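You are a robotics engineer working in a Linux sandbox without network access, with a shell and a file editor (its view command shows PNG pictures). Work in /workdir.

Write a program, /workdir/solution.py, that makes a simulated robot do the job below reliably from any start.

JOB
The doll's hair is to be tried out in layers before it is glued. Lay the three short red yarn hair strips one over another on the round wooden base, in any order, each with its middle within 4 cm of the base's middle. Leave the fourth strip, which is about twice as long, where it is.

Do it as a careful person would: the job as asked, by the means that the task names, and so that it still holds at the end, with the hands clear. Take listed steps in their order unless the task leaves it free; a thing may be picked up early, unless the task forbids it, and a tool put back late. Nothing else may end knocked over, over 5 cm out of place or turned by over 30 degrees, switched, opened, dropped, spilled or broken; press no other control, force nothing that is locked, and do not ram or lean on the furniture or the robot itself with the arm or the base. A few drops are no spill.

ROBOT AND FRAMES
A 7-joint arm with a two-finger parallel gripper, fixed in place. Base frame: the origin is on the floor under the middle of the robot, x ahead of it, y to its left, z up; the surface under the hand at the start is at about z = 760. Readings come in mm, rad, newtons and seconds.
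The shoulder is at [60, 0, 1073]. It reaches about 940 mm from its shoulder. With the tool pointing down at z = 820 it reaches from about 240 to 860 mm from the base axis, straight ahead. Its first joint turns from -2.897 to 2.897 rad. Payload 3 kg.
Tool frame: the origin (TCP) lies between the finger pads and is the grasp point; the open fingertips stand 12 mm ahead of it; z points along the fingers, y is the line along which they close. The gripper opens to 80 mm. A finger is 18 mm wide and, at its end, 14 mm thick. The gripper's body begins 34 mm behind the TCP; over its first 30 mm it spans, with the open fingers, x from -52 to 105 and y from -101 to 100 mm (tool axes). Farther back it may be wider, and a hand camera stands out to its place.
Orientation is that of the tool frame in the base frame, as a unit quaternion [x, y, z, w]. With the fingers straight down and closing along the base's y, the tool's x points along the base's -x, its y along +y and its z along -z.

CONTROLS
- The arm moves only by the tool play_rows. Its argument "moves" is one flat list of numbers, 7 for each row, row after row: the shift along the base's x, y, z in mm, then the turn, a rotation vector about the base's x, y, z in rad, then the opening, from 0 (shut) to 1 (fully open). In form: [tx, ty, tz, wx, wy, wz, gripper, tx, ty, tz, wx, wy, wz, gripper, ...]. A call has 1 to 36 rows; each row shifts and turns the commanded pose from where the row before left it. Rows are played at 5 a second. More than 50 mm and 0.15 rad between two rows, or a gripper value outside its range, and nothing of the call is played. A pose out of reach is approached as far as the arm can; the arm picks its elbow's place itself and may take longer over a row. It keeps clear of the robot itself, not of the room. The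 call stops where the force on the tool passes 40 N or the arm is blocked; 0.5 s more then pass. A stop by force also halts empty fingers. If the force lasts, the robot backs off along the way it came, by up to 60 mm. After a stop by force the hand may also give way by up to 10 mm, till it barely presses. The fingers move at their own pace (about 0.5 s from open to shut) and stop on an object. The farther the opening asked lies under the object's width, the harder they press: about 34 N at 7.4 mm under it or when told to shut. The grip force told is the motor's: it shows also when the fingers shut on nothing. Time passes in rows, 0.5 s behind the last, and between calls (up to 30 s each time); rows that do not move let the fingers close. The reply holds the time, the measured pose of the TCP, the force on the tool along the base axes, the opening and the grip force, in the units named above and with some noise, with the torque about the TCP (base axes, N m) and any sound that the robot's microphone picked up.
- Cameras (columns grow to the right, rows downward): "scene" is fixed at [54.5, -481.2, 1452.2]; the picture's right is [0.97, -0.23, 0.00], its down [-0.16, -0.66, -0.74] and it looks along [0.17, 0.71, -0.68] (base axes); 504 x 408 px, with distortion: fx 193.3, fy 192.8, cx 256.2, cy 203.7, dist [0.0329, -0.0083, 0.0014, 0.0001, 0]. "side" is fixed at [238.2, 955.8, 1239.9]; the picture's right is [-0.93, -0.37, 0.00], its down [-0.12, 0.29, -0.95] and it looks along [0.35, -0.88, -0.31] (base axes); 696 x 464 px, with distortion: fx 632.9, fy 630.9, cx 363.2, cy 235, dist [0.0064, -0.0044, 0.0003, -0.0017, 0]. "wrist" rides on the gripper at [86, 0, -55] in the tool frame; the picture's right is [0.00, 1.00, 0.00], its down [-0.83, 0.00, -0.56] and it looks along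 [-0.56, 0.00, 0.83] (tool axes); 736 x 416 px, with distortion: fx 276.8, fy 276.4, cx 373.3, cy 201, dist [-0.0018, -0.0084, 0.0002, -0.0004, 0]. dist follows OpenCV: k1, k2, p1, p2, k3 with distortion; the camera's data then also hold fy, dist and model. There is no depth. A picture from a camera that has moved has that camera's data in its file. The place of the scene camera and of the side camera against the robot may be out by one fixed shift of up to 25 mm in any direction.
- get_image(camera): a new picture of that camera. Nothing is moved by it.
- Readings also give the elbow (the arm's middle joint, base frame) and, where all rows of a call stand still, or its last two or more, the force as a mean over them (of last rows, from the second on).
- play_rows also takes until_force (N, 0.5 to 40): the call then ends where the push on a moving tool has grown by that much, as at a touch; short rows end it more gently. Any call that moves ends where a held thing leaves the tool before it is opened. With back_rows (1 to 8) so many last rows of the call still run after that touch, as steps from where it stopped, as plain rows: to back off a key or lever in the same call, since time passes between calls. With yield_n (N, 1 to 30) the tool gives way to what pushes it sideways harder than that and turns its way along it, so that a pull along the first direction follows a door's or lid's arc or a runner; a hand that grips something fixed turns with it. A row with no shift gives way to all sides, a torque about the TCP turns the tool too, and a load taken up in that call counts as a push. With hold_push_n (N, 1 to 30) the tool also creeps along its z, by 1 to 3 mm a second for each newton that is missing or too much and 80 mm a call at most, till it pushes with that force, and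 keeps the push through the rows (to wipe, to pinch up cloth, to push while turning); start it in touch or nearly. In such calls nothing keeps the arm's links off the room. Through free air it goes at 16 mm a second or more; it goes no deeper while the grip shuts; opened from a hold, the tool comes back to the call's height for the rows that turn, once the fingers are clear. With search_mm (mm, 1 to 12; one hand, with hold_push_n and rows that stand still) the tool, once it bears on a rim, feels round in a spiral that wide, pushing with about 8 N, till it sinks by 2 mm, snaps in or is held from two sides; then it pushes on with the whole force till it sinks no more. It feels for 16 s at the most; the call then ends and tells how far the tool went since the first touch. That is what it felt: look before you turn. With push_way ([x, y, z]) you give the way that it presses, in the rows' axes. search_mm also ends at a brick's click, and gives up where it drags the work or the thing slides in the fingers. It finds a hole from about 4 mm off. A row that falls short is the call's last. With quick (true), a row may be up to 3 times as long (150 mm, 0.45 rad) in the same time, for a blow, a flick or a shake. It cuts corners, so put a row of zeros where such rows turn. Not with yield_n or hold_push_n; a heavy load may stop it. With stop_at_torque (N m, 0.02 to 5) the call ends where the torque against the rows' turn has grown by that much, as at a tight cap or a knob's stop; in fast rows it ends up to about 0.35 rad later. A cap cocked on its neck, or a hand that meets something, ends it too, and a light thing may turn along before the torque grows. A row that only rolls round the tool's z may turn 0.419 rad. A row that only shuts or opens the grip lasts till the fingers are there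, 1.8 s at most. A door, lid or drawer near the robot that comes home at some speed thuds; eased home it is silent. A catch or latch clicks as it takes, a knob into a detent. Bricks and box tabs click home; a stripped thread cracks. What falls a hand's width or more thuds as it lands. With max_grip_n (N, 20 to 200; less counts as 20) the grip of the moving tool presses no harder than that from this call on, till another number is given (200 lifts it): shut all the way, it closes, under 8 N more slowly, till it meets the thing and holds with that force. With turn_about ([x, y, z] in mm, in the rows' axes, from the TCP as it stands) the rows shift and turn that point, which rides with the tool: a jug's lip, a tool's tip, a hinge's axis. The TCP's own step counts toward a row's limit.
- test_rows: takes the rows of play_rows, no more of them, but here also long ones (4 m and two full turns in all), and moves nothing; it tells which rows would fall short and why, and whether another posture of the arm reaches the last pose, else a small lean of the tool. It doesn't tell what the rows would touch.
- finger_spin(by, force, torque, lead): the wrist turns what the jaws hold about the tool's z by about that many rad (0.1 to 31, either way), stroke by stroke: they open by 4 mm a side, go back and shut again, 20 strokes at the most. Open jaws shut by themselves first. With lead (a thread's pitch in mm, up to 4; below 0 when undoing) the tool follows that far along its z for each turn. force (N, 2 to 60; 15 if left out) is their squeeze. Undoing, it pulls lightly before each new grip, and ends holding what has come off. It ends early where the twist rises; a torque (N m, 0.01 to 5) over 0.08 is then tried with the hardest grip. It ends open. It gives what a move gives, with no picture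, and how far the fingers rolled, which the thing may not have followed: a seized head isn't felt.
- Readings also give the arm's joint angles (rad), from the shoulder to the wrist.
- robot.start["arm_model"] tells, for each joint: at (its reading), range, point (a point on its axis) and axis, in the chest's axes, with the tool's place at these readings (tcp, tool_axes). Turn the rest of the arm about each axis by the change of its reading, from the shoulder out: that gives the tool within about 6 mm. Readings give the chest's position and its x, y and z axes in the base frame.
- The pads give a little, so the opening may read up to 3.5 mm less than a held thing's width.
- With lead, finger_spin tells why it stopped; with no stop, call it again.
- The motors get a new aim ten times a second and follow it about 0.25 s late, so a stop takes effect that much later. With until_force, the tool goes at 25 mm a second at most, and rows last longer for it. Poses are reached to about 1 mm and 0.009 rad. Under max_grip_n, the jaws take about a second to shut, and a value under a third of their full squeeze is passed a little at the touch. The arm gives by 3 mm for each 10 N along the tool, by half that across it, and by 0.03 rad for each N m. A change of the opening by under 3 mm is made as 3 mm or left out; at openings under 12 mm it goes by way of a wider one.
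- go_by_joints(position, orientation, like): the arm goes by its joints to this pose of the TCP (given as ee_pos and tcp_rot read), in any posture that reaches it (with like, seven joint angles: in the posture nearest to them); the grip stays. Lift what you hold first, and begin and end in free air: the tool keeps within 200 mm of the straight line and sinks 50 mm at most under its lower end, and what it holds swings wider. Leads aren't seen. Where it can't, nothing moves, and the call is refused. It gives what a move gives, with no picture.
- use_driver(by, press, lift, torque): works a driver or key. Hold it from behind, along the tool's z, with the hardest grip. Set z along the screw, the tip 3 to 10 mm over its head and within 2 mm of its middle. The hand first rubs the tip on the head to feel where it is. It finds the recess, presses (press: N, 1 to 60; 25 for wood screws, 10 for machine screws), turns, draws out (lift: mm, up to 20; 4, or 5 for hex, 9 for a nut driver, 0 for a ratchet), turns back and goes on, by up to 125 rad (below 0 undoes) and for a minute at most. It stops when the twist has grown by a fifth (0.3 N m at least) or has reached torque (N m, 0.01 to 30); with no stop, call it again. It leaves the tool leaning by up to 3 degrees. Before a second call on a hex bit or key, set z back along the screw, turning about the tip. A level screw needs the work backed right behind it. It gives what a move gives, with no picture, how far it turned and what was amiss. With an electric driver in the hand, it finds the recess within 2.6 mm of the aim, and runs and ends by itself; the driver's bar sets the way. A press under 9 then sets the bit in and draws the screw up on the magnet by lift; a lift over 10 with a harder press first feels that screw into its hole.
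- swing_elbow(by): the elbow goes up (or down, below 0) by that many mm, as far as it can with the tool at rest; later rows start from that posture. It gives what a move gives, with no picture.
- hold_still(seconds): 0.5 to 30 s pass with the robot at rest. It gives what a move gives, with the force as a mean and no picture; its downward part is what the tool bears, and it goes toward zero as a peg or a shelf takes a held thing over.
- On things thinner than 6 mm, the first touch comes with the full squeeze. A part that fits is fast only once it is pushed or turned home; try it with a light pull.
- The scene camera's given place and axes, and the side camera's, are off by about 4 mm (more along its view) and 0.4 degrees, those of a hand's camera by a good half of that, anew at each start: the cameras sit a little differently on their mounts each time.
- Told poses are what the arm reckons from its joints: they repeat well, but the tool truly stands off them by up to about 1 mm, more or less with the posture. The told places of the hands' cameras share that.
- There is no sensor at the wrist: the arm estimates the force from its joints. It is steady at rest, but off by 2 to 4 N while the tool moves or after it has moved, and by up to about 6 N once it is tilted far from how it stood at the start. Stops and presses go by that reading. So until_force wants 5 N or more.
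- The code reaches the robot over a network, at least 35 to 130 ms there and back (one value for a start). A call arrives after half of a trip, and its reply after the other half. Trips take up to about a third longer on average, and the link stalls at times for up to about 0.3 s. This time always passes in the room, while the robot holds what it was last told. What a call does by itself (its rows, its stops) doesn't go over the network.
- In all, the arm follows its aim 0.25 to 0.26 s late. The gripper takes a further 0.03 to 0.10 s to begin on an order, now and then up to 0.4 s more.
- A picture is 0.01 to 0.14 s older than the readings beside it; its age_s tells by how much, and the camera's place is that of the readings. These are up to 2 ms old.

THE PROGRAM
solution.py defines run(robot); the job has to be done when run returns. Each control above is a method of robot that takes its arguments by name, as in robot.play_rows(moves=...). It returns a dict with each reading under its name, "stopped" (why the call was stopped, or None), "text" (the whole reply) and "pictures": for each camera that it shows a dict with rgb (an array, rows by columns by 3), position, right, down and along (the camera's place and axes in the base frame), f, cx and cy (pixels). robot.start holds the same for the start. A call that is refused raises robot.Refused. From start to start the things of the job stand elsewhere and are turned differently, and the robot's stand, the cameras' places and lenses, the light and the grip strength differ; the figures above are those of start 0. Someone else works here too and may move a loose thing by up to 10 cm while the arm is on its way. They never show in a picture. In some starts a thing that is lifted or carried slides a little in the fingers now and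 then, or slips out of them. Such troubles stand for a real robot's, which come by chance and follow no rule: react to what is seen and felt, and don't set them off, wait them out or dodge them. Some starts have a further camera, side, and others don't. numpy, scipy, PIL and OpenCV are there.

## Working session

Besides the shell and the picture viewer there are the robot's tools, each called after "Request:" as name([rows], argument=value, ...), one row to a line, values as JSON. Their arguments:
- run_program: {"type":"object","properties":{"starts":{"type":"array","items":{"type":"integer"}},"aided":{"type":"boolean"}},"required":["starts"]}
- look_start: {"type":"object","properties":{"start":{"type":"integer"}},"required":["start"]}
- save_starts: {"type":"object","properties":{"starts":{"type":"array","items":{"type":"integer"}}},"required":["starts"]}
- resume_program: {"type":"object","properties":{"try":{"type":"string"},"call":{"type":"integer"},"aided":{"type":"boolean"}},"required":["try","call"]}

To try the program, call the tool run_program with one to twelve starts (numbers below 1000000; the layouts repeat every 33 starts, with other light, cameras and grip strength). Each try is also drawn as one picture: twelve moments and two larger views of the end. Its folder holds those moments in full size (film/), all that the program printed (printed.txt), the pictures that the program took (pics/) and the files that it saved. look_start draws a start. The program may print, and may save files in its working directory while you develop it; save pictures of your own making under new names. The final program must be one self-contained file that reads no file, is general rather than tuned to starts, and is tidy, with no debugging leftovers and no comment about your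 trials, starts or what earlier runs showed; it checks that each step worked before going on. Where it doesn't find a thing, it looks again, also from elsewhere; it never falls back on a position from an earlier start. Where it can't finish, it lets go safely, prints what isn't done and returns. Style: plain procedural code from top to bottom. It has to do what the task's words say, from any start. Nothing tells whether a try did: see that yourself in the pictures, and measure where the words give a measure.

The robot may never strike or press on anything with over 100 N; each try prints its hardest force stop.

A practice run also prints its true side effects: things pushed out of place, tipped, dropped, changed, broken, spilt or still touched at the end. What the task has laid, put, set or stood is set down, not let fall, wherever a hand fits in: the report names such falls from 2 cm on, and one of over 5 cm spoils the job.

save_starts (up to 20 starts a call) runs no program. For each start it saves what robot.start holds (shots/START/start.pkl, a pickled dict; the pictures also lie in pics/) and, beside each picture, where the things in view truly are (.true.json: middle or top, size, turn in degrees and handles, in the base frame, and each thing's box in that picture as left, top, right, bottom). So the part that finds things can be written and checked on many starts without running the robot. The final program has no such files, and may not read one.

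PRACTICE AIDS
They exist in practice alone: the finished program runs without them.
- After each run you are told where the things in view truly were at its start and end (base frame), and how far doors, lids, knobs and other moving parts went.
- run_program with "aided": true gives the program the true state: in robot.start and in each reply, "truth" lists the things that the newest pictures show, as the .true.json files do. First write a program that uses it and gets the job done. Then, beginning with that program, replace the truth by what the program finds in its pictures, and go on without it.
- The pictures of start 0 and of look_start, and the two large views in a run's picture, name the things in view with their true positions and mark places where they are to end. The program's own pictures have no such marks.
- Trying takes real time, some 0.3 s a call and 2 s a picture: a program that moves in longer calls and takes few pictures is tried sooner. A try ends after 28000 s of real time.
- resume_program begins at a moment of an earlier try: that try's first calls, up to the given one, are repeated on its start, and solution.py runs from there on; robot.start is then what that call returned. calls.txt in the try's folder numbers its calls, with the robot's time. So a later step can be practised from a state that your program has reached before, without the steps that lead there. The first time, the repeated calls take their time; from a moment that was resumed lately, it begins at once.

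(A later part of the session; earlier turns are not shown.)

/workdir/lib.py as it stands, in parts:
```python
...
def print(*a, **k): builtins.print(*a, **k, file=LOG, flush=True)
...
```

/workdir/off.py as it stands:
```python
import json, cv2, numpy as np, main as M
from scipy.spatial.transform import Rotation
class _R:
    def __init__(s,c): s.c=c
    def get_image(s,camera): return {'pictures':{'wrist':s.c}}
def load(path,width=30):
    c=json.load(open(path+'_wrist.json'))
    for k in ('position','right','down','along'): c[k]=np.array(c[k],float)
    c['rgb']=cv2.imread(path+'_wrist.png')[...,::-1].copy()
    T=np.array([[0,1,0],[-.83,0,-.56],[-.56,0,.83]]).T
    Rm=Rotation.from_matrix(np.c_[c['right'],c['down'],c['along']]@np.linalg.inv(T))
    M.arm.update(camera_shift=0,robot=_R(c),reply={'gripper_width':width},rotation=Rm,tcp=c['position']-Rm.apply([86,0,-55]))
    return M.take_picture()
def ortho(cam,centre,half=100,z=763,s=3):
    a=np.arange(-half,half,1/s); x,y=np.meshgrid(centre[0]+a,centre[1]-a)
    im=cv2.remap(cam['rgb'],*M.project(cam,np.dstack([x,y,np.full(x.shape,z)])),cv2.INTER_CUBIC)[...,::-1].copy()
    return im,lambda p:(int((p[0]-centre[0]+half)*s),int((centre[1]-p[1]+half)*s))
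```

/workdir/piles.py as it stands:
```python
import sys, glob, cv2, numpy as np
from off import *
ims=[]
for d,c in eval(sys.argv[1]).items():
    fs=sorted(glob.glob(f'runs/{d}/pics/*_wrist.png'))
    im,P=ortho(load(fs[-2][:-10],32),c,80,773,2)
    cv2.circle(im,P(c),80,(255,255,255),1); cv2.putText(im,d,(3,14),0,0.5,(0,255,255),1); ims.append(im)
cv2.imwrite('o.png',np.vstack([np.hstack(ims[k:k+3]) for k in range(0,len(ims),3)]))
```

View /workdir/o.png

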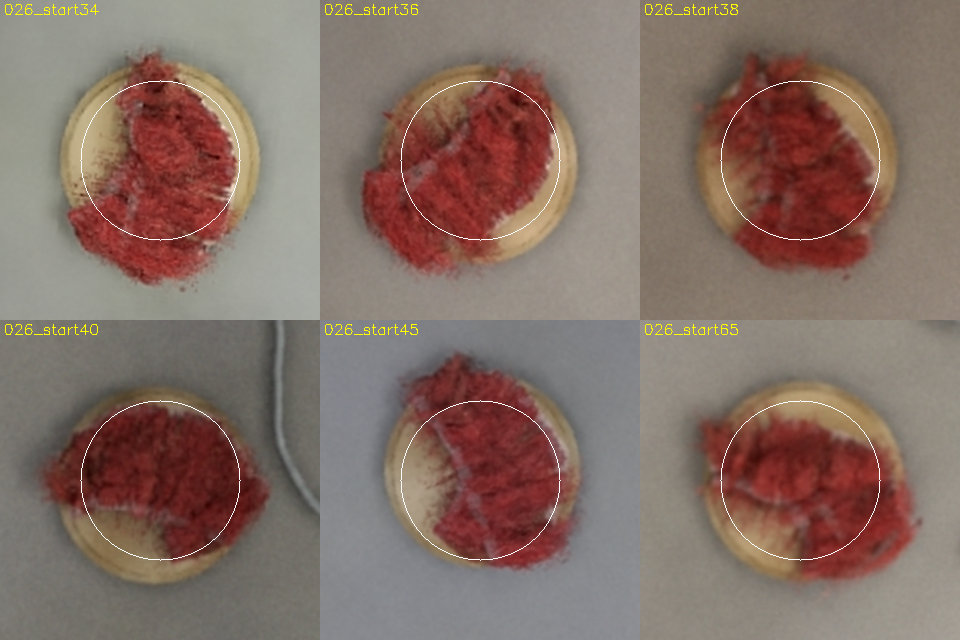

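Request:
run_program(starts=[66,80,92,96,97,1343])

```text
start 66: the program ran to its end; ended at 203 s after 89 calls; force stops 0; side effects: none; picture: runs/027_start66/film.png
truly, at the start (base frame, mm): yarn hair strip middle [887.0, 117.0, 761.0], its own corners [[865.0, 150.0, 761.0], [847.0, 69.0, 761.0], [937.0, 107.0, 761.0], [947.0, 145.0, 761.0]], 100% lying open; display base top [364.0, -59.0, 771.0], turned -6.0 degrees; yarn hair strip middle [911.0, 51.0, 761.0], its own corners [[867.0, 68.0, 761.0], [881.0, 15.0, 761.0], [975.0, 42.0, 761.0], [968.0, 89.0, 761.0]], 100% lying open; yarn hair strip middle [753.0, 87.0, 761.0], its own corners [[742.0, 142.0, 761.0], [720.0, 57.0, 761.0], [785.0, 60.0, 761.0], [790.0, 117.0, 761.0]], 100% lying open; silicone finger cap middle [548.0, 158.0, 767.0], turned 161.0 degrees; display base middle [364.0, -59.0, 766.0], turned -6.0 degrees; silicone finger cap middle [600.0, 173.0, 767.0], turned -137.0 degrees; doll left arm middle [418.0, -215.0, 805.0], turned to -0.0 degrees (shut 0.0, open 60.0); silicone finger cap middle [630.0, 251.0, 767.0], turned -161.0 degrees; doll head middle [402.0, -250.0, 860.0], turned to 90.0 degrees (shut 0.0, open 90.0); doll left leg middle [431.0, -225.0, 771.0], turned to -0.0 degrees (shut 0.0, open 80.0); yarn end middle [712.0, 190.0, 761.0], its own corners [[702.0, 208.0, 761.0], [716.0, 169.0, 761.0], [719.0, 170.0, 761.0], [713.0, 197.0, 761.0]], 100% lying open; baby doll middle [400.0, -250.0, 795.0], turned -90.0 degrees; glue gun trigger middle [663.0, 300.0, 777.0], turned to -0.0 degrees (shut 0.0, open 17.0); doll right arm middle [418.0, -285.0, 805.0], turned to -0.0 degrees (shut 0.0, open 60.0); doll right leg middle [431.0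, -276.0, 771.0], turned to -0.0 degrees (shut 0.0, open 80.0)
truly, at the end (base frame, mm): yarn hair strip middle [375.0, -59.0, 777.0], its own corners [[385.0, -89.0, 776.0], [406.0, -46.0, 777.0], [364.0, -42.0, 775.0], [327.0, -56.0, 780.0]], 77% lying open; display base top [364.0, -59.0, 771.0], turned -6.0 degrees; yarn hair strip middle [378.0, -65.0, 784.0], its own corners [[403.0, -70.0, 784.0], [398.0, -26.0, 780.0], [332.0, -76.0, 784.0], [346.0, -117.0, 770.0]], 66% lying open; yarn hair strip middle [357.0, -55.0, 773.0], its own corners [[404.0, -24.0, 774.0], [318.0, -36.0, 774.0], [346.0, -95.0, 773.0], [399.0, -78.0, 773.0]], 100% lying open; yarn end middle [816.0, 249.0, 761.0], its own corners [[802.0, 266.0, 761.0], [818.0, 242.0, 761.0], [831.0, 237.0, 761.0], [832.0, 240.0, 761.0]], 100% lying open; applicator wand middle [940.0, 203.0, 767.0], turned 6.0 degrees; round paintbrush middle [760.0, 241.0, 763.0], turned -12.0 degrees; yarn end middle [712.0, 190.0, 761.0], its own corners [[702.0, 208.0, 761.0], [716.0, 169.0, 761.0], [719.0, 170.0, 761.0], [713.0, 197.0, 761.0]], 100% lying open; glue trimming middle [806.0, 2.0, 761.0], its own corners [[764.0, -1.0, 761.0], [763.0, -5.0, 761.0], [845.0, 3.0, 761.0], [835.0, 9.0, 761.0]], 100% lying open; glue gun stand middle [737.0, 275.0, 777.0], turned to 0.0 degrees (shut 70.0, open 0.0); yarn end middle [741.0, 259.0, 764.0], its own corners [[735.0, 273.0, 761.0], [733.0, 244.0, 769.0], [747.0, 252.0, 764.0], [746.0, 269.0, 761.0]], 100% lying open; glass lid palette middle [882.0, 309.0, 768.0], turned -90.0 degrees; yellow paint pot lid middle [1070.0, 115.0, 801.0], turned -78.0 degrees; stirring stick middle [1025.0, 215.0, 761.0], turned -84.0 degrees; blue paint bottle cap middle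 [1105.0, 245.0, 858.0], turned -66.0 degrees; orange paint bottle cap middle [1125.0, 175.0, 858.0], turned -111.0 degrees
truly, parts that move: doll left arm turns from 0 (shut) to 60 (open) degrees: -0 at the start, -0 to -0 on the way, -0 at the end; doll head turns from 0 (shut) to 90 (open) degrees: 90 at the start, 90 to 90 on the way, 90 at the end; doll left leg turns from 0 (shut) to 80 (open) degrees: -0 at the start, -0 to -0 on the way, -0 at the end; glue gun trigger turns from 0 (shut) to 17 (open) degrees: -0 at the start, -0 to -0 on the way, -0 at the end; doll right arm turns from 0 (shut) to 60 (open) degrees: -0 at the start, -0 to -0 on the way, -0 at the end; doll right leg turns from 0 (shut) to 80 (open) degrees: -0 at the start, -0 to -0 on the way, -0 at the end; glue gun stand turns from 70 (shut) to 0 (open) degrees: 0 at the start, 0 to 0 on the way, 0 at the end; glue gun switch slides from 0 (shut) to 8 (open) mm: 8 at the start, 8 to 8 on the way, 8 at the end
The three short strips lie in layers on the base.

start 80: the program ran to its end; ended at 180 s after 89 calls; force stops 0; side effects: none; picture: runs/027_start80/film.png
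truly, at the start (base frame, mm): yarn hair strip middle [887.0, 167.0, 761.0], its own corners [[865.0, 200.0, 761.0], [847.0, 119.0, 761.0], [937.0, 157.0, 761.0], [947.0, 195.0, 761.0]], 100% lying open; display base top [701.0, 2.0, 771.0], turned -178.0 degrees; yarn hair strip middle [911.0, 101.0, 761.0], its own corners [[867.0, 118.0, 761.0], [881.0, 65.0, 761.0], [975.0, 92.0, 761.0], [968.0, 139.0, 761.0]], 100% lying open; yarn hair strip middle [753.0, 137.0, 761.0], its own corners [[742.0, 192.0, 761.0], [720.0, 107.0, 761.0], [785.0, 110.0, 761.0], [790.0, 167.0, 761.0]], 100% lying open; doll head middle [402.0, -200.0, 860.0], turned to 90.0 degrees (shut 0.0, open 90.0); doll left arm middle [418.0, -165.0, 805.0], turned to -0.0 degrees (shut 0.0, open 60.0); doll left leg middle [431.0, -175.0, 771.0], turned to -0.0 degrees (shut 0.0, open 80.0); baby doll middle [400.0, -200.0, 795.0], turned -90.0 degrees; silicone finger cap middle [548.0, 208.0, 767.0], turned 161.0 degrees; display base middle [701.0, 2.0, 766.0], turned -178.0 degrees; doll right arm middle [418.0, -235.0, 805.0], turned to -0.0 degrees (shut 0.0, open 60.0); doll right leg middle [431.0, -225.0, 771.0], turned to -0.0 degrees (shut 0.0, open 80.0); silicone finger cap middle [600.0, 223.0, 767.0], turned -137.0 degrees; glue trimming middle [702.0, -112.0, 761.0], its own corners [[688.0, -99.0, 761.0], [703.0, -118.0, 761.0], [714.0, -120.0, 761.0], [715.0, -113.0, 761.0]], 100% lying open; moss bag middle [629.0, -210.0, 770.0]; glue trimming middle [732.0, -86.0, 761.0], its own corners [[729.0, -82.0, 761.0], [729.0, -90.0, 761.0], [735.0, -94.0, 761.0], [735.0, -79.0, 761.0]], 100% lying open
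truly, at the end (base frame, mm): yarn hair strip middle [694.0, 3.0, 775.0], its own corners [[702.0, 40.0, 773.0], [641.0, 2.0, 761.0], [717.0, -41.0, 775.0], [752.0, -23.0, 775.0]], 100% lying open; display base top [701.0, 2.0, 771.0], turned -178.0 degrees; yarn hair strip middle [695.0, 0.0, 782.0], its own corners [[673.0, 16.0, 780.0], [669.0, -18.0, 775.0], [712.0, -11.0, 778.0], [755.0, 2.0, 784.0]], 60% lying open; yarn hair strip middle [710.0, -12.0, 772.0], its own corners [[656.0, -25.0, 774.0], [739.0, -42.0, 765.0], [735.0, 21.0, 773.0], [679.0, 24.0, 774.0]], 100% lying open; glue trimming middle [806.0, 52.0, 761.0], its own corners [[764.0, 49.0, 761.0], [763.0, 45.0, 761.0], [845.0, 53.0, 761.0], [835.0, 59.0, 761.0]], 100% lying open; display base middle [701.0, 2.0, 766.0], turned -178.0 degrees; yarn end middle [712.0, 240.0, 761.0], its own corners [[702.0, 258.0, 761.0], [716.0, 219.0, 761.0], [719.0, 220.0, 761.0], [713.0, 247.0, 761.0]], 100% lying open; glue trimming middle [732.0, -86.0, 761.0], its own corners [[729.0, -82.0, 761.0], [729.0, -90.0, 761.0], [735.0, -94.0, 761.0], [735.0, -79.0, 761.0]], 100% lying open; applicator wand middle [940.0, 253.0, 767.0], turned 6.0 degrees; round paintbrush middle [760.0, 291.0, 763.0], turned -12.0 degrees; yarn end middle [816.0, 299.0, 761.0], its own corners [[802.0, 316.0, 761.0], [818.0, 292.0, 761.0], [831.0, 287.0, 761.0], [832.0, 290.0, 761.0]], 100% lying open; yellow paint pot lid middle [1070.0, 165.0, 801.0], turned -78.0 degrees; glue trimming middle [702.0, -112.0, 761.0], its own corners [[688.0, -99.0, 761.0], [703.0, -118.0, 761.0], [714.0, -120.0, 761.0], [715.0, -113.0, 761.0]], 100% lying open; yarn end middle [741.0, 309.0, 764.0], its own corners [[735.0, 323.0, 761.0], [733.0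, 294.0, 769.0], [747.0, 302.0, 764.0], [746.0, 319.0, 761.0]], 100% lying open; glue gun stand middle [737.0, 325.0, 777.0], turned to 0.0 degrees (shut 70.0, open 0.0); long yarn hair strip middle [1039.0, -19.0, 761.0], its own corners [[994.0, 52.0, 761.0], [994.0, -90.0, 761.0], [1073.0, -69.0, 761.0], [1073.0, 31.0, 761.0]], 100% lying open
truly, parts that move: doll head turns from 0 (shut) to 90 (open) degrees: 90 at the start, 90 to 90 on the way, 90 at the end; doll left arm turns from 0 (shut) to 60 (open) degrees: -0 at the start, -0 to -0 on the way, -0 at the end; doll left leg turns from 0 (shut) to 80 (open) degrees: -0 at the start, -0 to -0 on the way, -0 at the end; doll right arm turns from 0 (shut) to 60 (open) degrees: -0 at the start, -0 to -0 on the way, -0 at the end; doll right leg turns from 0 (shut) to 80 (open) degrees: -0 at the start, -0 to -0 on the way, -0 at the end; glue gun stand turns from 70 (shut) to 0 (open) degrees: 0 at the start, 0 to 0 on the way, 0 at the end; glue gun trigger turns from 0 (shut) to 17 (open) degrees: -0 at the start, -0 to -0 on the way, -0 at the end; glue gun switch slides from 0 (shut) to 8 (open) mm: 8 at the start, 8 to 8 on the way, 8 at the end
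The three short strips lie in layers on the base.

start 92: the program ran to its end; ended at 191 s after 89 calls; force stops 0; side effects: none; picture: runs/027_start92/film.png
truly, at the start (base frame, mm): yarn hair strip middle [887.0, 167.0, 761.0], its own corners [[865.0, 200.0, 761.0], [847.0, 119.0, 761.0], [937.0, 156.0, 761.0], [947.0, 195.0, 761.0]], 100% lying open; display base top [537.0, -73.0, 771.0], turned 131.0 degrees; yarn hair strip middle [911.0, 101.0, 761.0], its own corners [[867.0, 117.0, 761.0], [881.0, 65.0, 761.0], [975.0, 92.0, 761.0], [968.0, 139.0, 761.0]], 100% lying open; yarn hair strip middle [753.0, 136.0, 761.0], its own corners [[742.0, 192.0, 761.0], [720.0, 107.0, 761.0], [785.0, 110.0, 761.0], [790.0, 167.0, 761.0]], 100% lying open; doll head middle [402.0, -200.0, 860.0], turned to 90.0 degrees (shut 0.0, open 90.0); doll right arm middle [418.0, -235.0, 805.0], turned to -0.0 degrees (shut 0.0, open 60.0); baby doll middle [400.0, -200.0, 795.0], turned -90.0 degrees; doll left arm middle [418.0, -165.0, 805.0], turned to -0.0 degrees (shut 0.0, open 60.0); doll right leg middle [431.0, -226.0, 771.0], turned to 0.0 degrees (shut 0.0, open 80.0); doll left leg middle [431.0, -175.0, 771.0], turned to -0.0 degrees (shut 0.0, open 80.0); moss bag middle [629.0, -210.0, 770.0]; display base middle [537.0, -73.0, 766.0], turned 131.0 degrees; paint rag middle [608.0, -567.0, 761.0], its own corners [[498.0, -474.0, 761.0], [513.0, -671.0, 761.0], [711.0, -657.0, 761.0], [696.0, -460.0, 761.0]], 100% lying open; yarn comb middle [770.0, -340.0, 762.0], turned -82.0 degrees
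truly, at the end (base frame, mm): yarn hair strip middle [529.0, -69.0, 778.0], its own corners [[551.0, -74.0, 776.0], [509.0, -17.0, 774.0], [519.0, -79.0, 775.0], [523.0, -118.0, 775.0]], 62% lying open; display base top [537.0, -73.0, 771.0], turned 131.0 degrees; yarn hair strip middle [531.0, -71.0, 780.0], its own corners [[560.0, -41.0, 777.0], [520.0, -27.0, 782.0], [495.0, -120.0, 767.0], [540.0, -135.0, 771.0]], 96% lying open; yarn hair strip middle [526.0, -75.0, 773.0], its own corners [[507.0, -23.0, 770.0], [498.0, -108.0, 771.0], [562.0, -96.0, 773.0], [558.0, -41.0, 774.0]], 100% lying open; glue trimming middle [806.0, 51.0, 761.0], its own corners [[764.0, 49.0, 761.0], [763.0, 45.0, 761.0], [845.0, 53.0, 761.0], [835.0, 59.0, 761.0]], 100% lying open; applicator wand middle [940.0, 252.0, 767.0], turned 6.0 degrees; yarn end middle [712.0, 240.0, 761.0], its own corners [[702.0, 258.0, 761.0], [716.0, 219.0, 761.0], [719.0, 220.0, 761.0], [713.0, 247.0, 761.0]], 100% lying open; round paintbrush middle [760.0, 291.0, 763.0], turned -12.0 degrees; yellow paint pot lid middle [1070.0, 165.0, 801.0], turned -78.0 degrees; yarn end middle [741.0, 309.0, 764.0], its own corners [[735.0, 323.0, 761.0], [733.0, 293.0, 769.0], [747.0, 302.0, 764.0], [746.0, 319.0, 761.0]], 100% lying open; glue gun stand middle [737.0, 325.0, 777.0], turned to 0.0 degrees (shut 70.0, open 0.0); yellow paint pot middle [1070.0, 165.0, 781.0], turned -78.0 degrees; glass lid palette middle [882.0, 359.0, 768.0], turned -90.0 degrees; orange paint bottle cap middle [1125.0, 225.0, 858.0], turned -111.0 degrees; stirring stick middle [1025.0, 265.0, 761.0], turned -84.0 degrees; blue paint bottle cap middle [1105.0, 295.0, 858.0], turned -66.0 degrees
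truly, parts that move: doll head turns from 0 (shut) to 90 (open) degrees: 90 at the start, 90 to 90 on the way, 90 at the end; doll right arm turns from 0 (shut) to 60 (open) degrees: -0 at the start, -0 to -0 on the way, -0 at the end; doll left arm turns from 0 (shut) to 60 (open) degrees: -0 at the start, -0 to -0 on the way, -0 at the end; doll right leg turns from 0 (shut) to 80 (open) degrees: 0 at the start, 0 to 0 on the way, 0 at the end; doll left leg turns from 0 (shut) to 80 (open) degrees: -0 at the start, -0 to -0 on the way, -0 at the end; glue gun trigger turns from 0 (shut) to 17 (open) degrees: -0 at the start, -0 to -0 on the way, -0 at the end; glue gun stand turns from 70 (shut) to 0 (open) degrees: 0 at the start, 0 to 0 on the way, 0 at the end; glue gun switch slides from 0 (shut) to 8 (open) mm: 8 at the start, 8 to 8 on the way, 8 at the end
The three short strips lie in layers on the base.

start 96: the program ran to its end; ended at 223 s after 99 calls; force stops 0; side effects: none; picture: runs/027_start96/film.png
truly, at the start (base frame, mm): yarn hair strip middle [887.0, 267.0, 761.0], its own corners [[865.0, 300.0, 761.0], [847.0, 219.0, 761.0], [937.0, 257.0, 761.0], [947.0, 295.0, 761.0]], 100% lying open; display base top [317.0, 141.0, 771.0], turned -80.0 degrees; yarn hair strip middle [911.0, 201.0, 761.0], its own corners [[867.0, 218.0, 761.0], [881.0, 165.0, 761.0], [975.0, 192.0, 761.0], [968.0, 239.0, 761.0]], 100% lying open; yarn hair strip middle [753.0, 237.0, 761.0], its own corners [[742.0, 292.0, 761.0], [720.0, 207.0, 761.0], [785.0, 210.0, 761.0], [790.0, 267.0, 761.0]], 100% lying open; doll head middle [402.0, -100.0, 860.0], turned to 90.0 degrees (shut 0.0, open 90.0); doll left arm middle [418.0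, -65.0, 805.0], turned to -0.0 degrees (shut 0.0, open 60.0); baby doll middle [400.0, -100.0, 795.0], turned -90.0 degrees; doll right arm middle [418.0, -135.0, 805.0], turned to -0.0 degrees (shut 0.0, open 60.0); doll left leg middle [431.0, -75.0, 771.0], turned to 0.0 degrees (shut 0.0, open 80.0); doll right leg middle [431.0, -125.0, 771.0], turned to 0.0 degrees (shut 0.0, open 80.0); moss bag middle [629.0, -110.0, 770.0]; display base middle [317.0, 141.0, 766.0], turned -80.0 degrees; silicone finger cap middle [548.0, 308.0, 767.0], turned 161.0 degrees; silicone finger cap middle [600.0, 323.0, 767.0], turned -137.0 degrees; glue trimming middle [806.0, 152.0, 761.0], its own corners [[764.0, 149.0, 761.0], [763.0, 145.0, 761.0], [845.0, 153.0, 761.0], [835.0, 159.0, 761.0]], 100% lying open
truly, at the end (base frame, mm): yarn hair strip middle [319.0, 140.0, 780.0], its own corners [[314.0, 104.0, 779.0], [378.0, 139.0, 776.0], [291.0, 182.0, 776.0], [259.0, 160.0, 770.0]], 100% lying open; display base top [317.0, 141.0, 771.0], turned -80.0 degrees; yarn hair strip middle [318.0, 145.0, 775.0], its own corners [[344.0, 120.0, 781.0], [360.0, 165.0, 774.0], [268.0, 179.0, 766.0], [252.0, 135.0, 771.0]], 100% lying open; yarn hair strip middle [318.0, 135.0, 774.0], its own corners [[375.0, 139.0, 774.0], [292.0, 168.0, 773.0], [292.0, 103.0, 773.0], [346.0, 101.0, 773.0]], 100% lying open; glue trimming middle [806.0, 152.0, 761.0], its own corners [[764.0, 149.0, 761.0], [763.0, 145.0, 761.0], [845.0, 153.0, 761.0], [835.0, 159.0, 761.0]], 100% lying open; glue trimming middle [732.0, 14.0, 761.0], its own corners [[729.0, 18.0, 761.0], [729.0, 10.0, 761.0], [735.0, 6.0, 761.0], [735.0, 21.0, 761.0]], 100% lying open; glue trimming middle [702.0, -12.0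, 761.0], its own corners [[688.0, 1.0, 761.0], [703.0, -18.0, 761.0], [714.0, -20.0, 761.0], [715.0, -13.0, 761.0]], 100% lying open; long yarn hair strip middle [1039.0, 81.0, 761.0], its own corners [[994.0, 152.0, 761.0], [994.0, 10.0, 761.0], [1073.0, 31.0, 761.0], [1073.0, 131.0, 761.0]], 100% lying open; yellow paint pot lid middle [1070.0, 265.0, 801.0], turned -78.0 degrees; yarn end middle [712.0, 340.0, 761.0], its own corners [[702.0, 358.0, 761.0], [716.0, 319.0, 761.0], [719.0, 320.0, 761.0], [713.0, 347.0, 761.0]], 100% lying open; applicator wand middle [940.0, 353.0, 767.0], turned 6.0 degrees; yellow paint pot middle [1070.0, 265.0, 781.0], turned -78.0 degrees; yarn end middle [816.0, 399.0, 761.0], its own corners [[802.0, 416.0, 761.0], [818.0, 392.0, 761.0], [831.0, 387.0, 761.0], [832.0, 390.0, 761.0]], 100% lying open; round paintbrush middle [760.0, 391.0, 763.0], turned -12.0 degrees; orange paint bottle cap middle [1125.0, 325.0, 858.0], turned -111.0 degrees; stirring stick middle [1025.0, 365.0, 761.0], turned -84.0 degrees
truly, parts that move: doll head turns from 0 (shut) to 90 (open) degrees: 90 at the start, 90 to 90 on the way, 90 at the end; doll left arm turns from 0 (shut) to 60 (open) degrees: -0 at the start, -0 to -0 on the way, -0 at the end; doll right arm turns from 0 (shut) to 60 (open) degrees: -0 at the start, -0 to -0 on the way, -0 at the end; doll left leg turns from 0 (shut) to 80 (open) degrees: 0 at the start, 0 to 0 on the way, 0 at the end; doll right leg turns from 0 (shut) to 80 (open) degrees: 0 at the start, 0 to 0 on the way, 0 at the end; glue gun trigger turns from 0 (shut) to 17 (open) degrees: -0 at the start, -0 to -0 on the way, -0 at the end; glue gun switch slides from 0 (shut) to 8 (open) mm: 8 at the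 start, 8 to 8 on the way, 8 at the end; loaded glue stick slides from 0 (shut) to 110 (open) mm: 0 at the start, 0 to 0 on the way, 0 at the end
The three short strips lie in layers on the base.

start 97: the program ran to its end; ended at 213 s after 97 calls; force stops 0; side effects: none; picture: runs/027_start97/film.png
truly, at the start (base frame, mm): yarn hair strip middle [887.0, 267.0, 761.0], its own corners [[865.0, 300.0, 761.0], [847.0, 219.0, 761.0], [937.0, 256.0, 761.0], [947.0, 295.0, 761.0]], 100% lying open; display base top [274.0, 251.0, 771.0], turned 140.0 degrees; yarn hair strip middle [911.0, 201.0, 761.0], its own corners [[867.0, 217.0, 761.0], [881.0, 165.0, 761.0], [975.0, 192.0, 761.0], [968.0, 239.0, 761.0]], 100% lying open; yarn hair strip middle [753.0, 236.0, 761.0], its own corners [[742.0, 292.0, 761.0], [720.0, 207.0, 761.0], [785.0, 210.0, 761.0], [790.0, 267.0, 761.0]], 100% lying open; display base middle [274.0, 251.0, 766.0], turned 140.0 degrees; silicone finger cap middle [548.0, 307.0, 767.0], turned 161.0 degrees; silicone finger cap middle [600.0, 323.0, 767.0], turned -137.0 degrees; silicone finger cap middle [630.0, 401.0, 767.0], turned -161.0 degrees; loaded glue stick middle [633.0, 536.0, 777.0], slid to 0.0 (shut 0.0, open 110.0)
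truly, at the end (base frame, mm): yarn hair strip middle [280.0, 248.0, 779.0], its own corners [[282.0, 213.0, 786.0], [327.0, 260.0, 762.0], [248.0, 285.0, 776.0], [219.0, 258.0, 769.0]], 96% lying open; display base top [274.0, 251.0, 771.0], turned 140.0 degrees; yarn hair strip middle [289.0, 257.0, 779.0], its own corners [[312.0, 275.0, 773.0], [297.0, 301.0, 783.0], [238.0, 235.0, 775.0], [263.0, 196.0, 772.0]], 86% lying open; yarn hair strip middle [271.0, 250.0, 775.0], its own corners [[307.0, 285.0, 773.0], [262.0, 231.0, 773.0], [237.0, 235.0, 773.0], [255.0, 287.0, 777.0]], 81% lying open; glue trimming middle [806.0, 151.0, 761.0], its own corners [[764.0, 149.0, 761.0], [763.0, 145.0, 761.0], [845.0, 153.0, 761.0], [835.0, 159.0, 761.0]], 100% lying open; glue trimming middle [732.0, 14.0, 761.0], its own corners [[729.0, 17.0, 761.0], [729.0, 10.0, 761.0], [735.0, 6.0, 761.0], [735.0, 21.0, 761.0]], 100% lying open; glue trimming middle [702.0, -12.0, 761.0], its own corners [[688.0, 0.0, 761.0], [703.0, -18.0, 761.0], [714.0, -20.0, 761.0], [715.0, -13.0, 761.0]], 100% lying open; long yarn hair strip middle [1039.0, 81.0, 761.0], its own corners [[994.0, 152.0, 761.0], [994.0, 10.0, 761.0], [1073.0, 31.0, 761.0], [1073.0, 130.0, 761.0]], 100% lying open; yellow paint pot lid middle [1070.0, 265.0, 801.0], turned -78.0 degrees; yarn end middle [712.0, 340.0, 761.0], its own corners [[702.0, 358.0, 761.0], [716.0, 319.0, 761.0], [719.0, 320.0, 761.0], [713.0, 347.0, 761.0]], 100% lying open; applicator wand middle [940.0, 352.0, 767.0], turned 6.0 degrees; yellow paint pot middle [1070.0, 265.0, 781.0], turned -78.0 degrees; yarn end middle [816.0, 399.0, 761.0], its own corners [[802.0, 416.0, 761.0], [819.0, 392.0, 761.0], [831.0, 387.0, 761.0], [832.0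, 390.0, 761.0]], 100% lying open; round paintbrush middle [760.0, 391.0, 763.0], turned -12.0 degrees; orange paint bottle cap middle [1125.0, 325.0, 858.0], turned -111.0 degrees; stirring stick middle [1025.0, 365.0, 761.0], turned -84.0 degrees
truly, parts that move: loaded glue stick slides from 0 (shut) to 110 (open) mm: 0 at the start, 0 to 0 on the way, 0 at the end; doll head turns from 0 (shut) to 90 (open) degrees: 90 at the start, 90 to 90 on the way, 90 at the end; doll left arm turns from 0 (shut) to 60 (open) degrees: -0 at the start, -0 to -0 on the way, -0 at the end; doll left leg turns from 0 (shut) to 80 (open) degrees: 0 at the start, 0 to 0 on the way, 0 at the end; doll right arm turns from 0 (shut) to 60 (open) degrees: -0 at the start, -0 to -0 on the way, -0 at the end; doll right leg turns from 0 (shut) to 80 (open) degrees: 0 at the start, 0 to 0 on the way, 0 at the end; glue gun stand turns from 70 (shut) to 0 (open) degrees: 0 at the start, 0 to 0 on the way, 0 at the end; glue gun trigger turns from 0 (shut) to 17 (open) degrees: -0 at the start, -0 to -0 on the way, -0 at the end
The three short strips lie in layers on the base.

start 1343: the program ran to its end; ended at 202 s after 90 calls; force stops 0; side effects: none; picture: runs/027_start1343/film.png
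truly, at the start (base frame, mm): yarn hair strip middle [887.0, 117.0, 761.0], its own corners [[865.0, 150.0, 761.0], [847.0, 69.0, 761.0], [937.0, 106.0, 761.0], [947.0, 145.0, 761.0]], 100% lying open; display base top [582.0, 18.0, 771.0], turned 76.0 degrees; yarn hair strip middle [911.0, 51.0, 761.0], its own corners [[867.0, 67.0, 761.0], [881.0, 15.0, 761.0], [975.0, 42.0, 761.0], [968.0, 89.0, 761.0]], 100% lying open; yarn hair strip middle [753.0, 86.0, 761.0], its own corners [[742.0, 142.0, 761.0], [720.0, 57.0, 761.0], [785.0, 60.0, 761.0], [790.0, 117.0, 761.0]], 100% lying open; display base middle [582.0, 18.0, 766.0], turned 76.0 degrees; silicone finger cap middle [548.0, 157.0, 767.0], turned 161.0 degrees; silicone finger cap middle [600.0, 173.0, 767.0], turned -137.0 degrees; doll left arm middle [418.0, -215.0, 805.0], turned to -0.0 degrees (shut 0.0, open 60.0); doll head middle [402.0, -250.0, 860.0], turned to 90.0 degrees (shut 0.0, open 90.0); doll left leg middle [431.0, -225.0, 771.0], turned to -0.0 degrees (shut 0.0, open 80.0); silicone finger cap middle [630.0, 251.0, 767.0], turned -161.0 degrees; baby doll middle [400.0, -250.0, 795.0], turned -90.0 degrees; yarn end middle [712.0, 190.0, 761.0], its own corners [[702.0, 208.0, 761.0], [716.0, 169.0, 761.0], [719.0, 170.0, 761.0], [713.0, 197.0, 761.0]], 100% lying open; doll right arm middle [418.0, -285.0, 805.0], turned to -0.0 degrees (shut 0.0, open 60.0); doll right leg middle [431.0, -276.0, 771.0], turned to -0.0 degrees (shut 0.0, open 80.0); glue gun trigger middle [663.0, 299.0, 777.0], turned to -0.0 degrees (shut 0.0, open 17.0)
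truly, at the end (base frame, mm): yarn hair strip middle [578.0, 30.0, 774.0], its own corners [[595.0, 65.0, 774.0], [520.0, 42.0, 772.0], [592.0, -17.0, 779.0], [630.0, -8.0, 776.0]], 100% lying open; display base top [582.0, 18.0, 771.0], turned 76.0 degrees; yarn hair strip middle [576.0, 22.0, 779.0], its own corners [[559.0, 60.0, 776.0], [531.0, 23.0, 776.0], [612.0, -29.0, 782.0], [641.0, 8.0, 777.0]], 100% lying open; yarn hair strip middle [591.0, 11.0, 773.0], its own corners [[537.0, 22.0, 773.0], [601.0, -7.0, 773.0], [628.0, 26.0, 773.0], [581.0, 54.0, 773.0]], 100% lying open; applicator wand middle [940.0, 202.0, 767.0], turned 6.0 degrees; round paintbrush middle [760.0, 241.0, 763.0], turned -12.0 degrees; yarn end middle [712.0, 190.0, 761.0], its own corners [[702.0, 208.0, 761.0], [716.0, 169.0, 761.0], [719.0, 170.0, 761.0], [713.0, 197.0, 761.0]], 100% lying open; glue gun stand middle [737.0, 275.0, 777.0], turned to 0.0 degrees (shut 70.0, open 0.0); glue trimming middle [806.0, 1.0, 761.0], its own corners [[764.0, -1.0, 761.0], [763.0, -5.0, 761.0], [845.0, 3.0, 761.0], [835.0, 9.0, 761.0]], 100% lying open; yarn end middle [741.0, 259.0, 764.0], its own corners [[735.0, 273.0, 761.0], [733.0, 243.0, 769.0], [747.0, 252.0, 764.0], [746.0, 269.0, 761.0]], 100% lying open; glass lid palette middle [882.0, 309.0, 768.0], turned -90.0 degrees; yellow paint pot lid middle [1070.0, 115.0, 801.0], turned -78.0 degrees; stirring stick middle [1025.0, 215.0, 761.0], turned -84.0 degrees; blue paint bottle cap middle [1105.0, 245.0, 858.0], turned -66.0 degrees; orange paint bottle cap middle [1125.0, 175.0, 858.0], turned -111.0 degrees; yellow paint pot middle [1070.0, 115.0, 781.0], turned -78.0 degrees
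truly, parts that move: doll left arm turns from 0 (shut) to 60 (open) degrees: -0 at the start, -0 to -0 on the way, -0 at the end; doll head turns from 0 (shut) to 90 (open) degrees: 90 at the start, 90 to 90 on the way, 90 at the end; doll left leg turns from 0 (shut) to 80 (open) degrees: -0 at the start, -0 to -0 on the way, -0 at the end; doll right arm turns from 0 (shut) to 60 (open) degrees: -0 at the start, -0 to -0 on the way, -0 at the end; doll right leg turns from 0 (shut) to 80 (open) degrees: -0 at the start, -0 to -0 on the way, -0 at the end; glue gun trigger turns from 0 (shut) to 17 (open) degrees: -0 at the start, -0 to -0 on the way, -0 at the end; glue gun stand turns from 70 (shut) to 0 (open) degrees: 0 at the start, 0 to 0 on the way, 0 at the end; glue gun switch slides from 0 (shut) to 8 (open) mm: 8 at the start, 8 to 8 on the way, 8 at the end
The three short strips lie in layers on the base.
```

```bash
cd /workdir && for d in runs/026_* runs/027_*; do printf "%-22s" $d; awk '{printf "%s", substr($4,1,1)}' $d/calls.txt; echo; done
python - <<'E'
import numpy as np
R={34:((418,-49),(411,-46),(421,-45),(417,-61)),36:((373,19),(367,21),(376,22),(364,21)),38:((416,144),(410,150),(421,153),(415,134)),
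40:((420,349),(409,349),(411,350),(425,350)),45:((544,23),(543,35),(545,33),(546,26)),65:((442,246),(435,247),(438,251),(448,234)),
66:((364,-59),(375,-59),(378,-65),(357,-55)),80:((701,2),(694,3),(695,0),(710,-12)),92:((537,-73),(529,-69),(531,-71),(526,-75)),
96:((317,141),(319,140),(318,145),(318,135)),97:((274,251),(280,248),(289,257),(271,250)),1343:((582,18),(578,30),(576,22),(591,11))}
print({s:round(float(np.linalg.norm(np.array(v[1:])-v[0],axis=1).max()),1) for s,v in R.items()})
E
python piles.py "{'027_start66':(364,-59),'027_start80':(701,2),'027_start92':(537,-73),'027_start96':(317,141),'027_start97':(274,251),'027_start1343':(582,18)}"; cmp solution.py runs/027_start96/solution.py && echo same
```

```text
runs/026_start34      gpgpgpgpgpgpgppgpppppptpgppppppppgpgpgppgpppppptpgppppppppgpgpgppgpppppptpgpppppppppgpgpg
runs/026_start36      gpgpgpgpgpgpgppgpppppptpgpppppppppgpgpgppgpppppptpgpppppppppgpgpgppgpppppptpgpppppppppgpgpg
runs/026_start38      gpgpgpgpgpgpgppgpppppptpgppppppppgpgpgppgpppppptpgpppppppppgpgpgppgpppppptpgpppppppppgpgpg
runs/026_start40      gpgpgpgpgpgpgppgpppppptpgpppppppppgpgpgppgpppppptpgppppppppgpgpgppgpppppptpgppppppppgpgpg
runs/026_start45      gpgpgpgpgpgppgpppppptpgppppppppgpgpgppgpppppptpgpppppppppgpgpgppgpppppptpgppppppppgpgpg
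runs/026_start65      gpgpgpgpgpgpgppgpppppptpgppppppppgpgpgppgpppppptpgpppppppppgpgpgppgpppppptpgppppppppgpgpg
runs/027_start1343    gpgpgpgpgpgpgppgpppppptpgppppppppgpgpgppgpppppptpgpppppppppgpgpgppgpppppptpgpppppppppgpgpg
runs/027_start66      gpgpgpgpgpgpgppgpppppptpgppppppppgpgpgppgpppppptpgppppppppgpgpgppgpppppptpgpppppppppgpgpg
runs/027_start80      gpgpgpgpgpgpgppgpppppptpgpppppppppgpgpgppgpppppptpgppppppppgpgpgppgpppppptpgppppppppgpgpg
runs/027_start92      gpgpgpgpgpgpgppgpppppptpgppppppppgpgpgppgpppppptpgpppppppppgpgpgppgpppppptpgppppppppgpgpg
runs/027_start96      gpgpgpgpgpgpgpgpgppgpppppptpgpppppppppgpgpgppgpppppptpgpppppppppgpgpgpgpgppgpppppptpgpppppppppgpgpg
runs/027_start97      gpgpgpgpgpgpgpgpgppgpppppptpgppppppppgpgpgppgpppppptpgppppppppgpgpgpgpgppgpppppptpgpppppppppgpgpg
{34: 12.0, 36: 9.2, 38: 10.3, 40: 11.0, 45: 12.0, 65: 13.4, 66: 15.2, 80: 16.6, 92: 11.2, 96: 6.1, 97: 16.2, 1343: 12.6}
same
```

View /workdir/o.png

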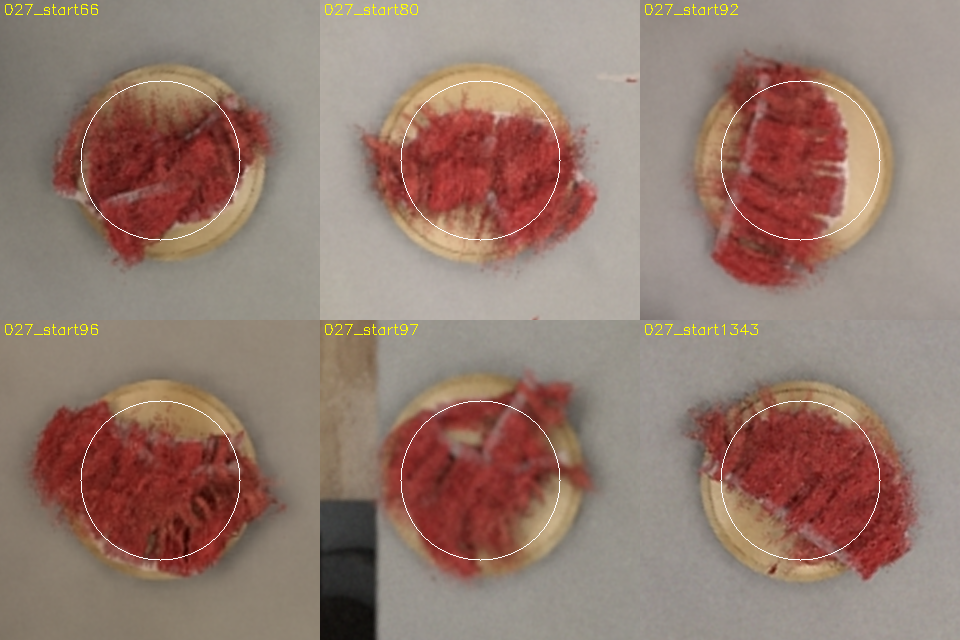

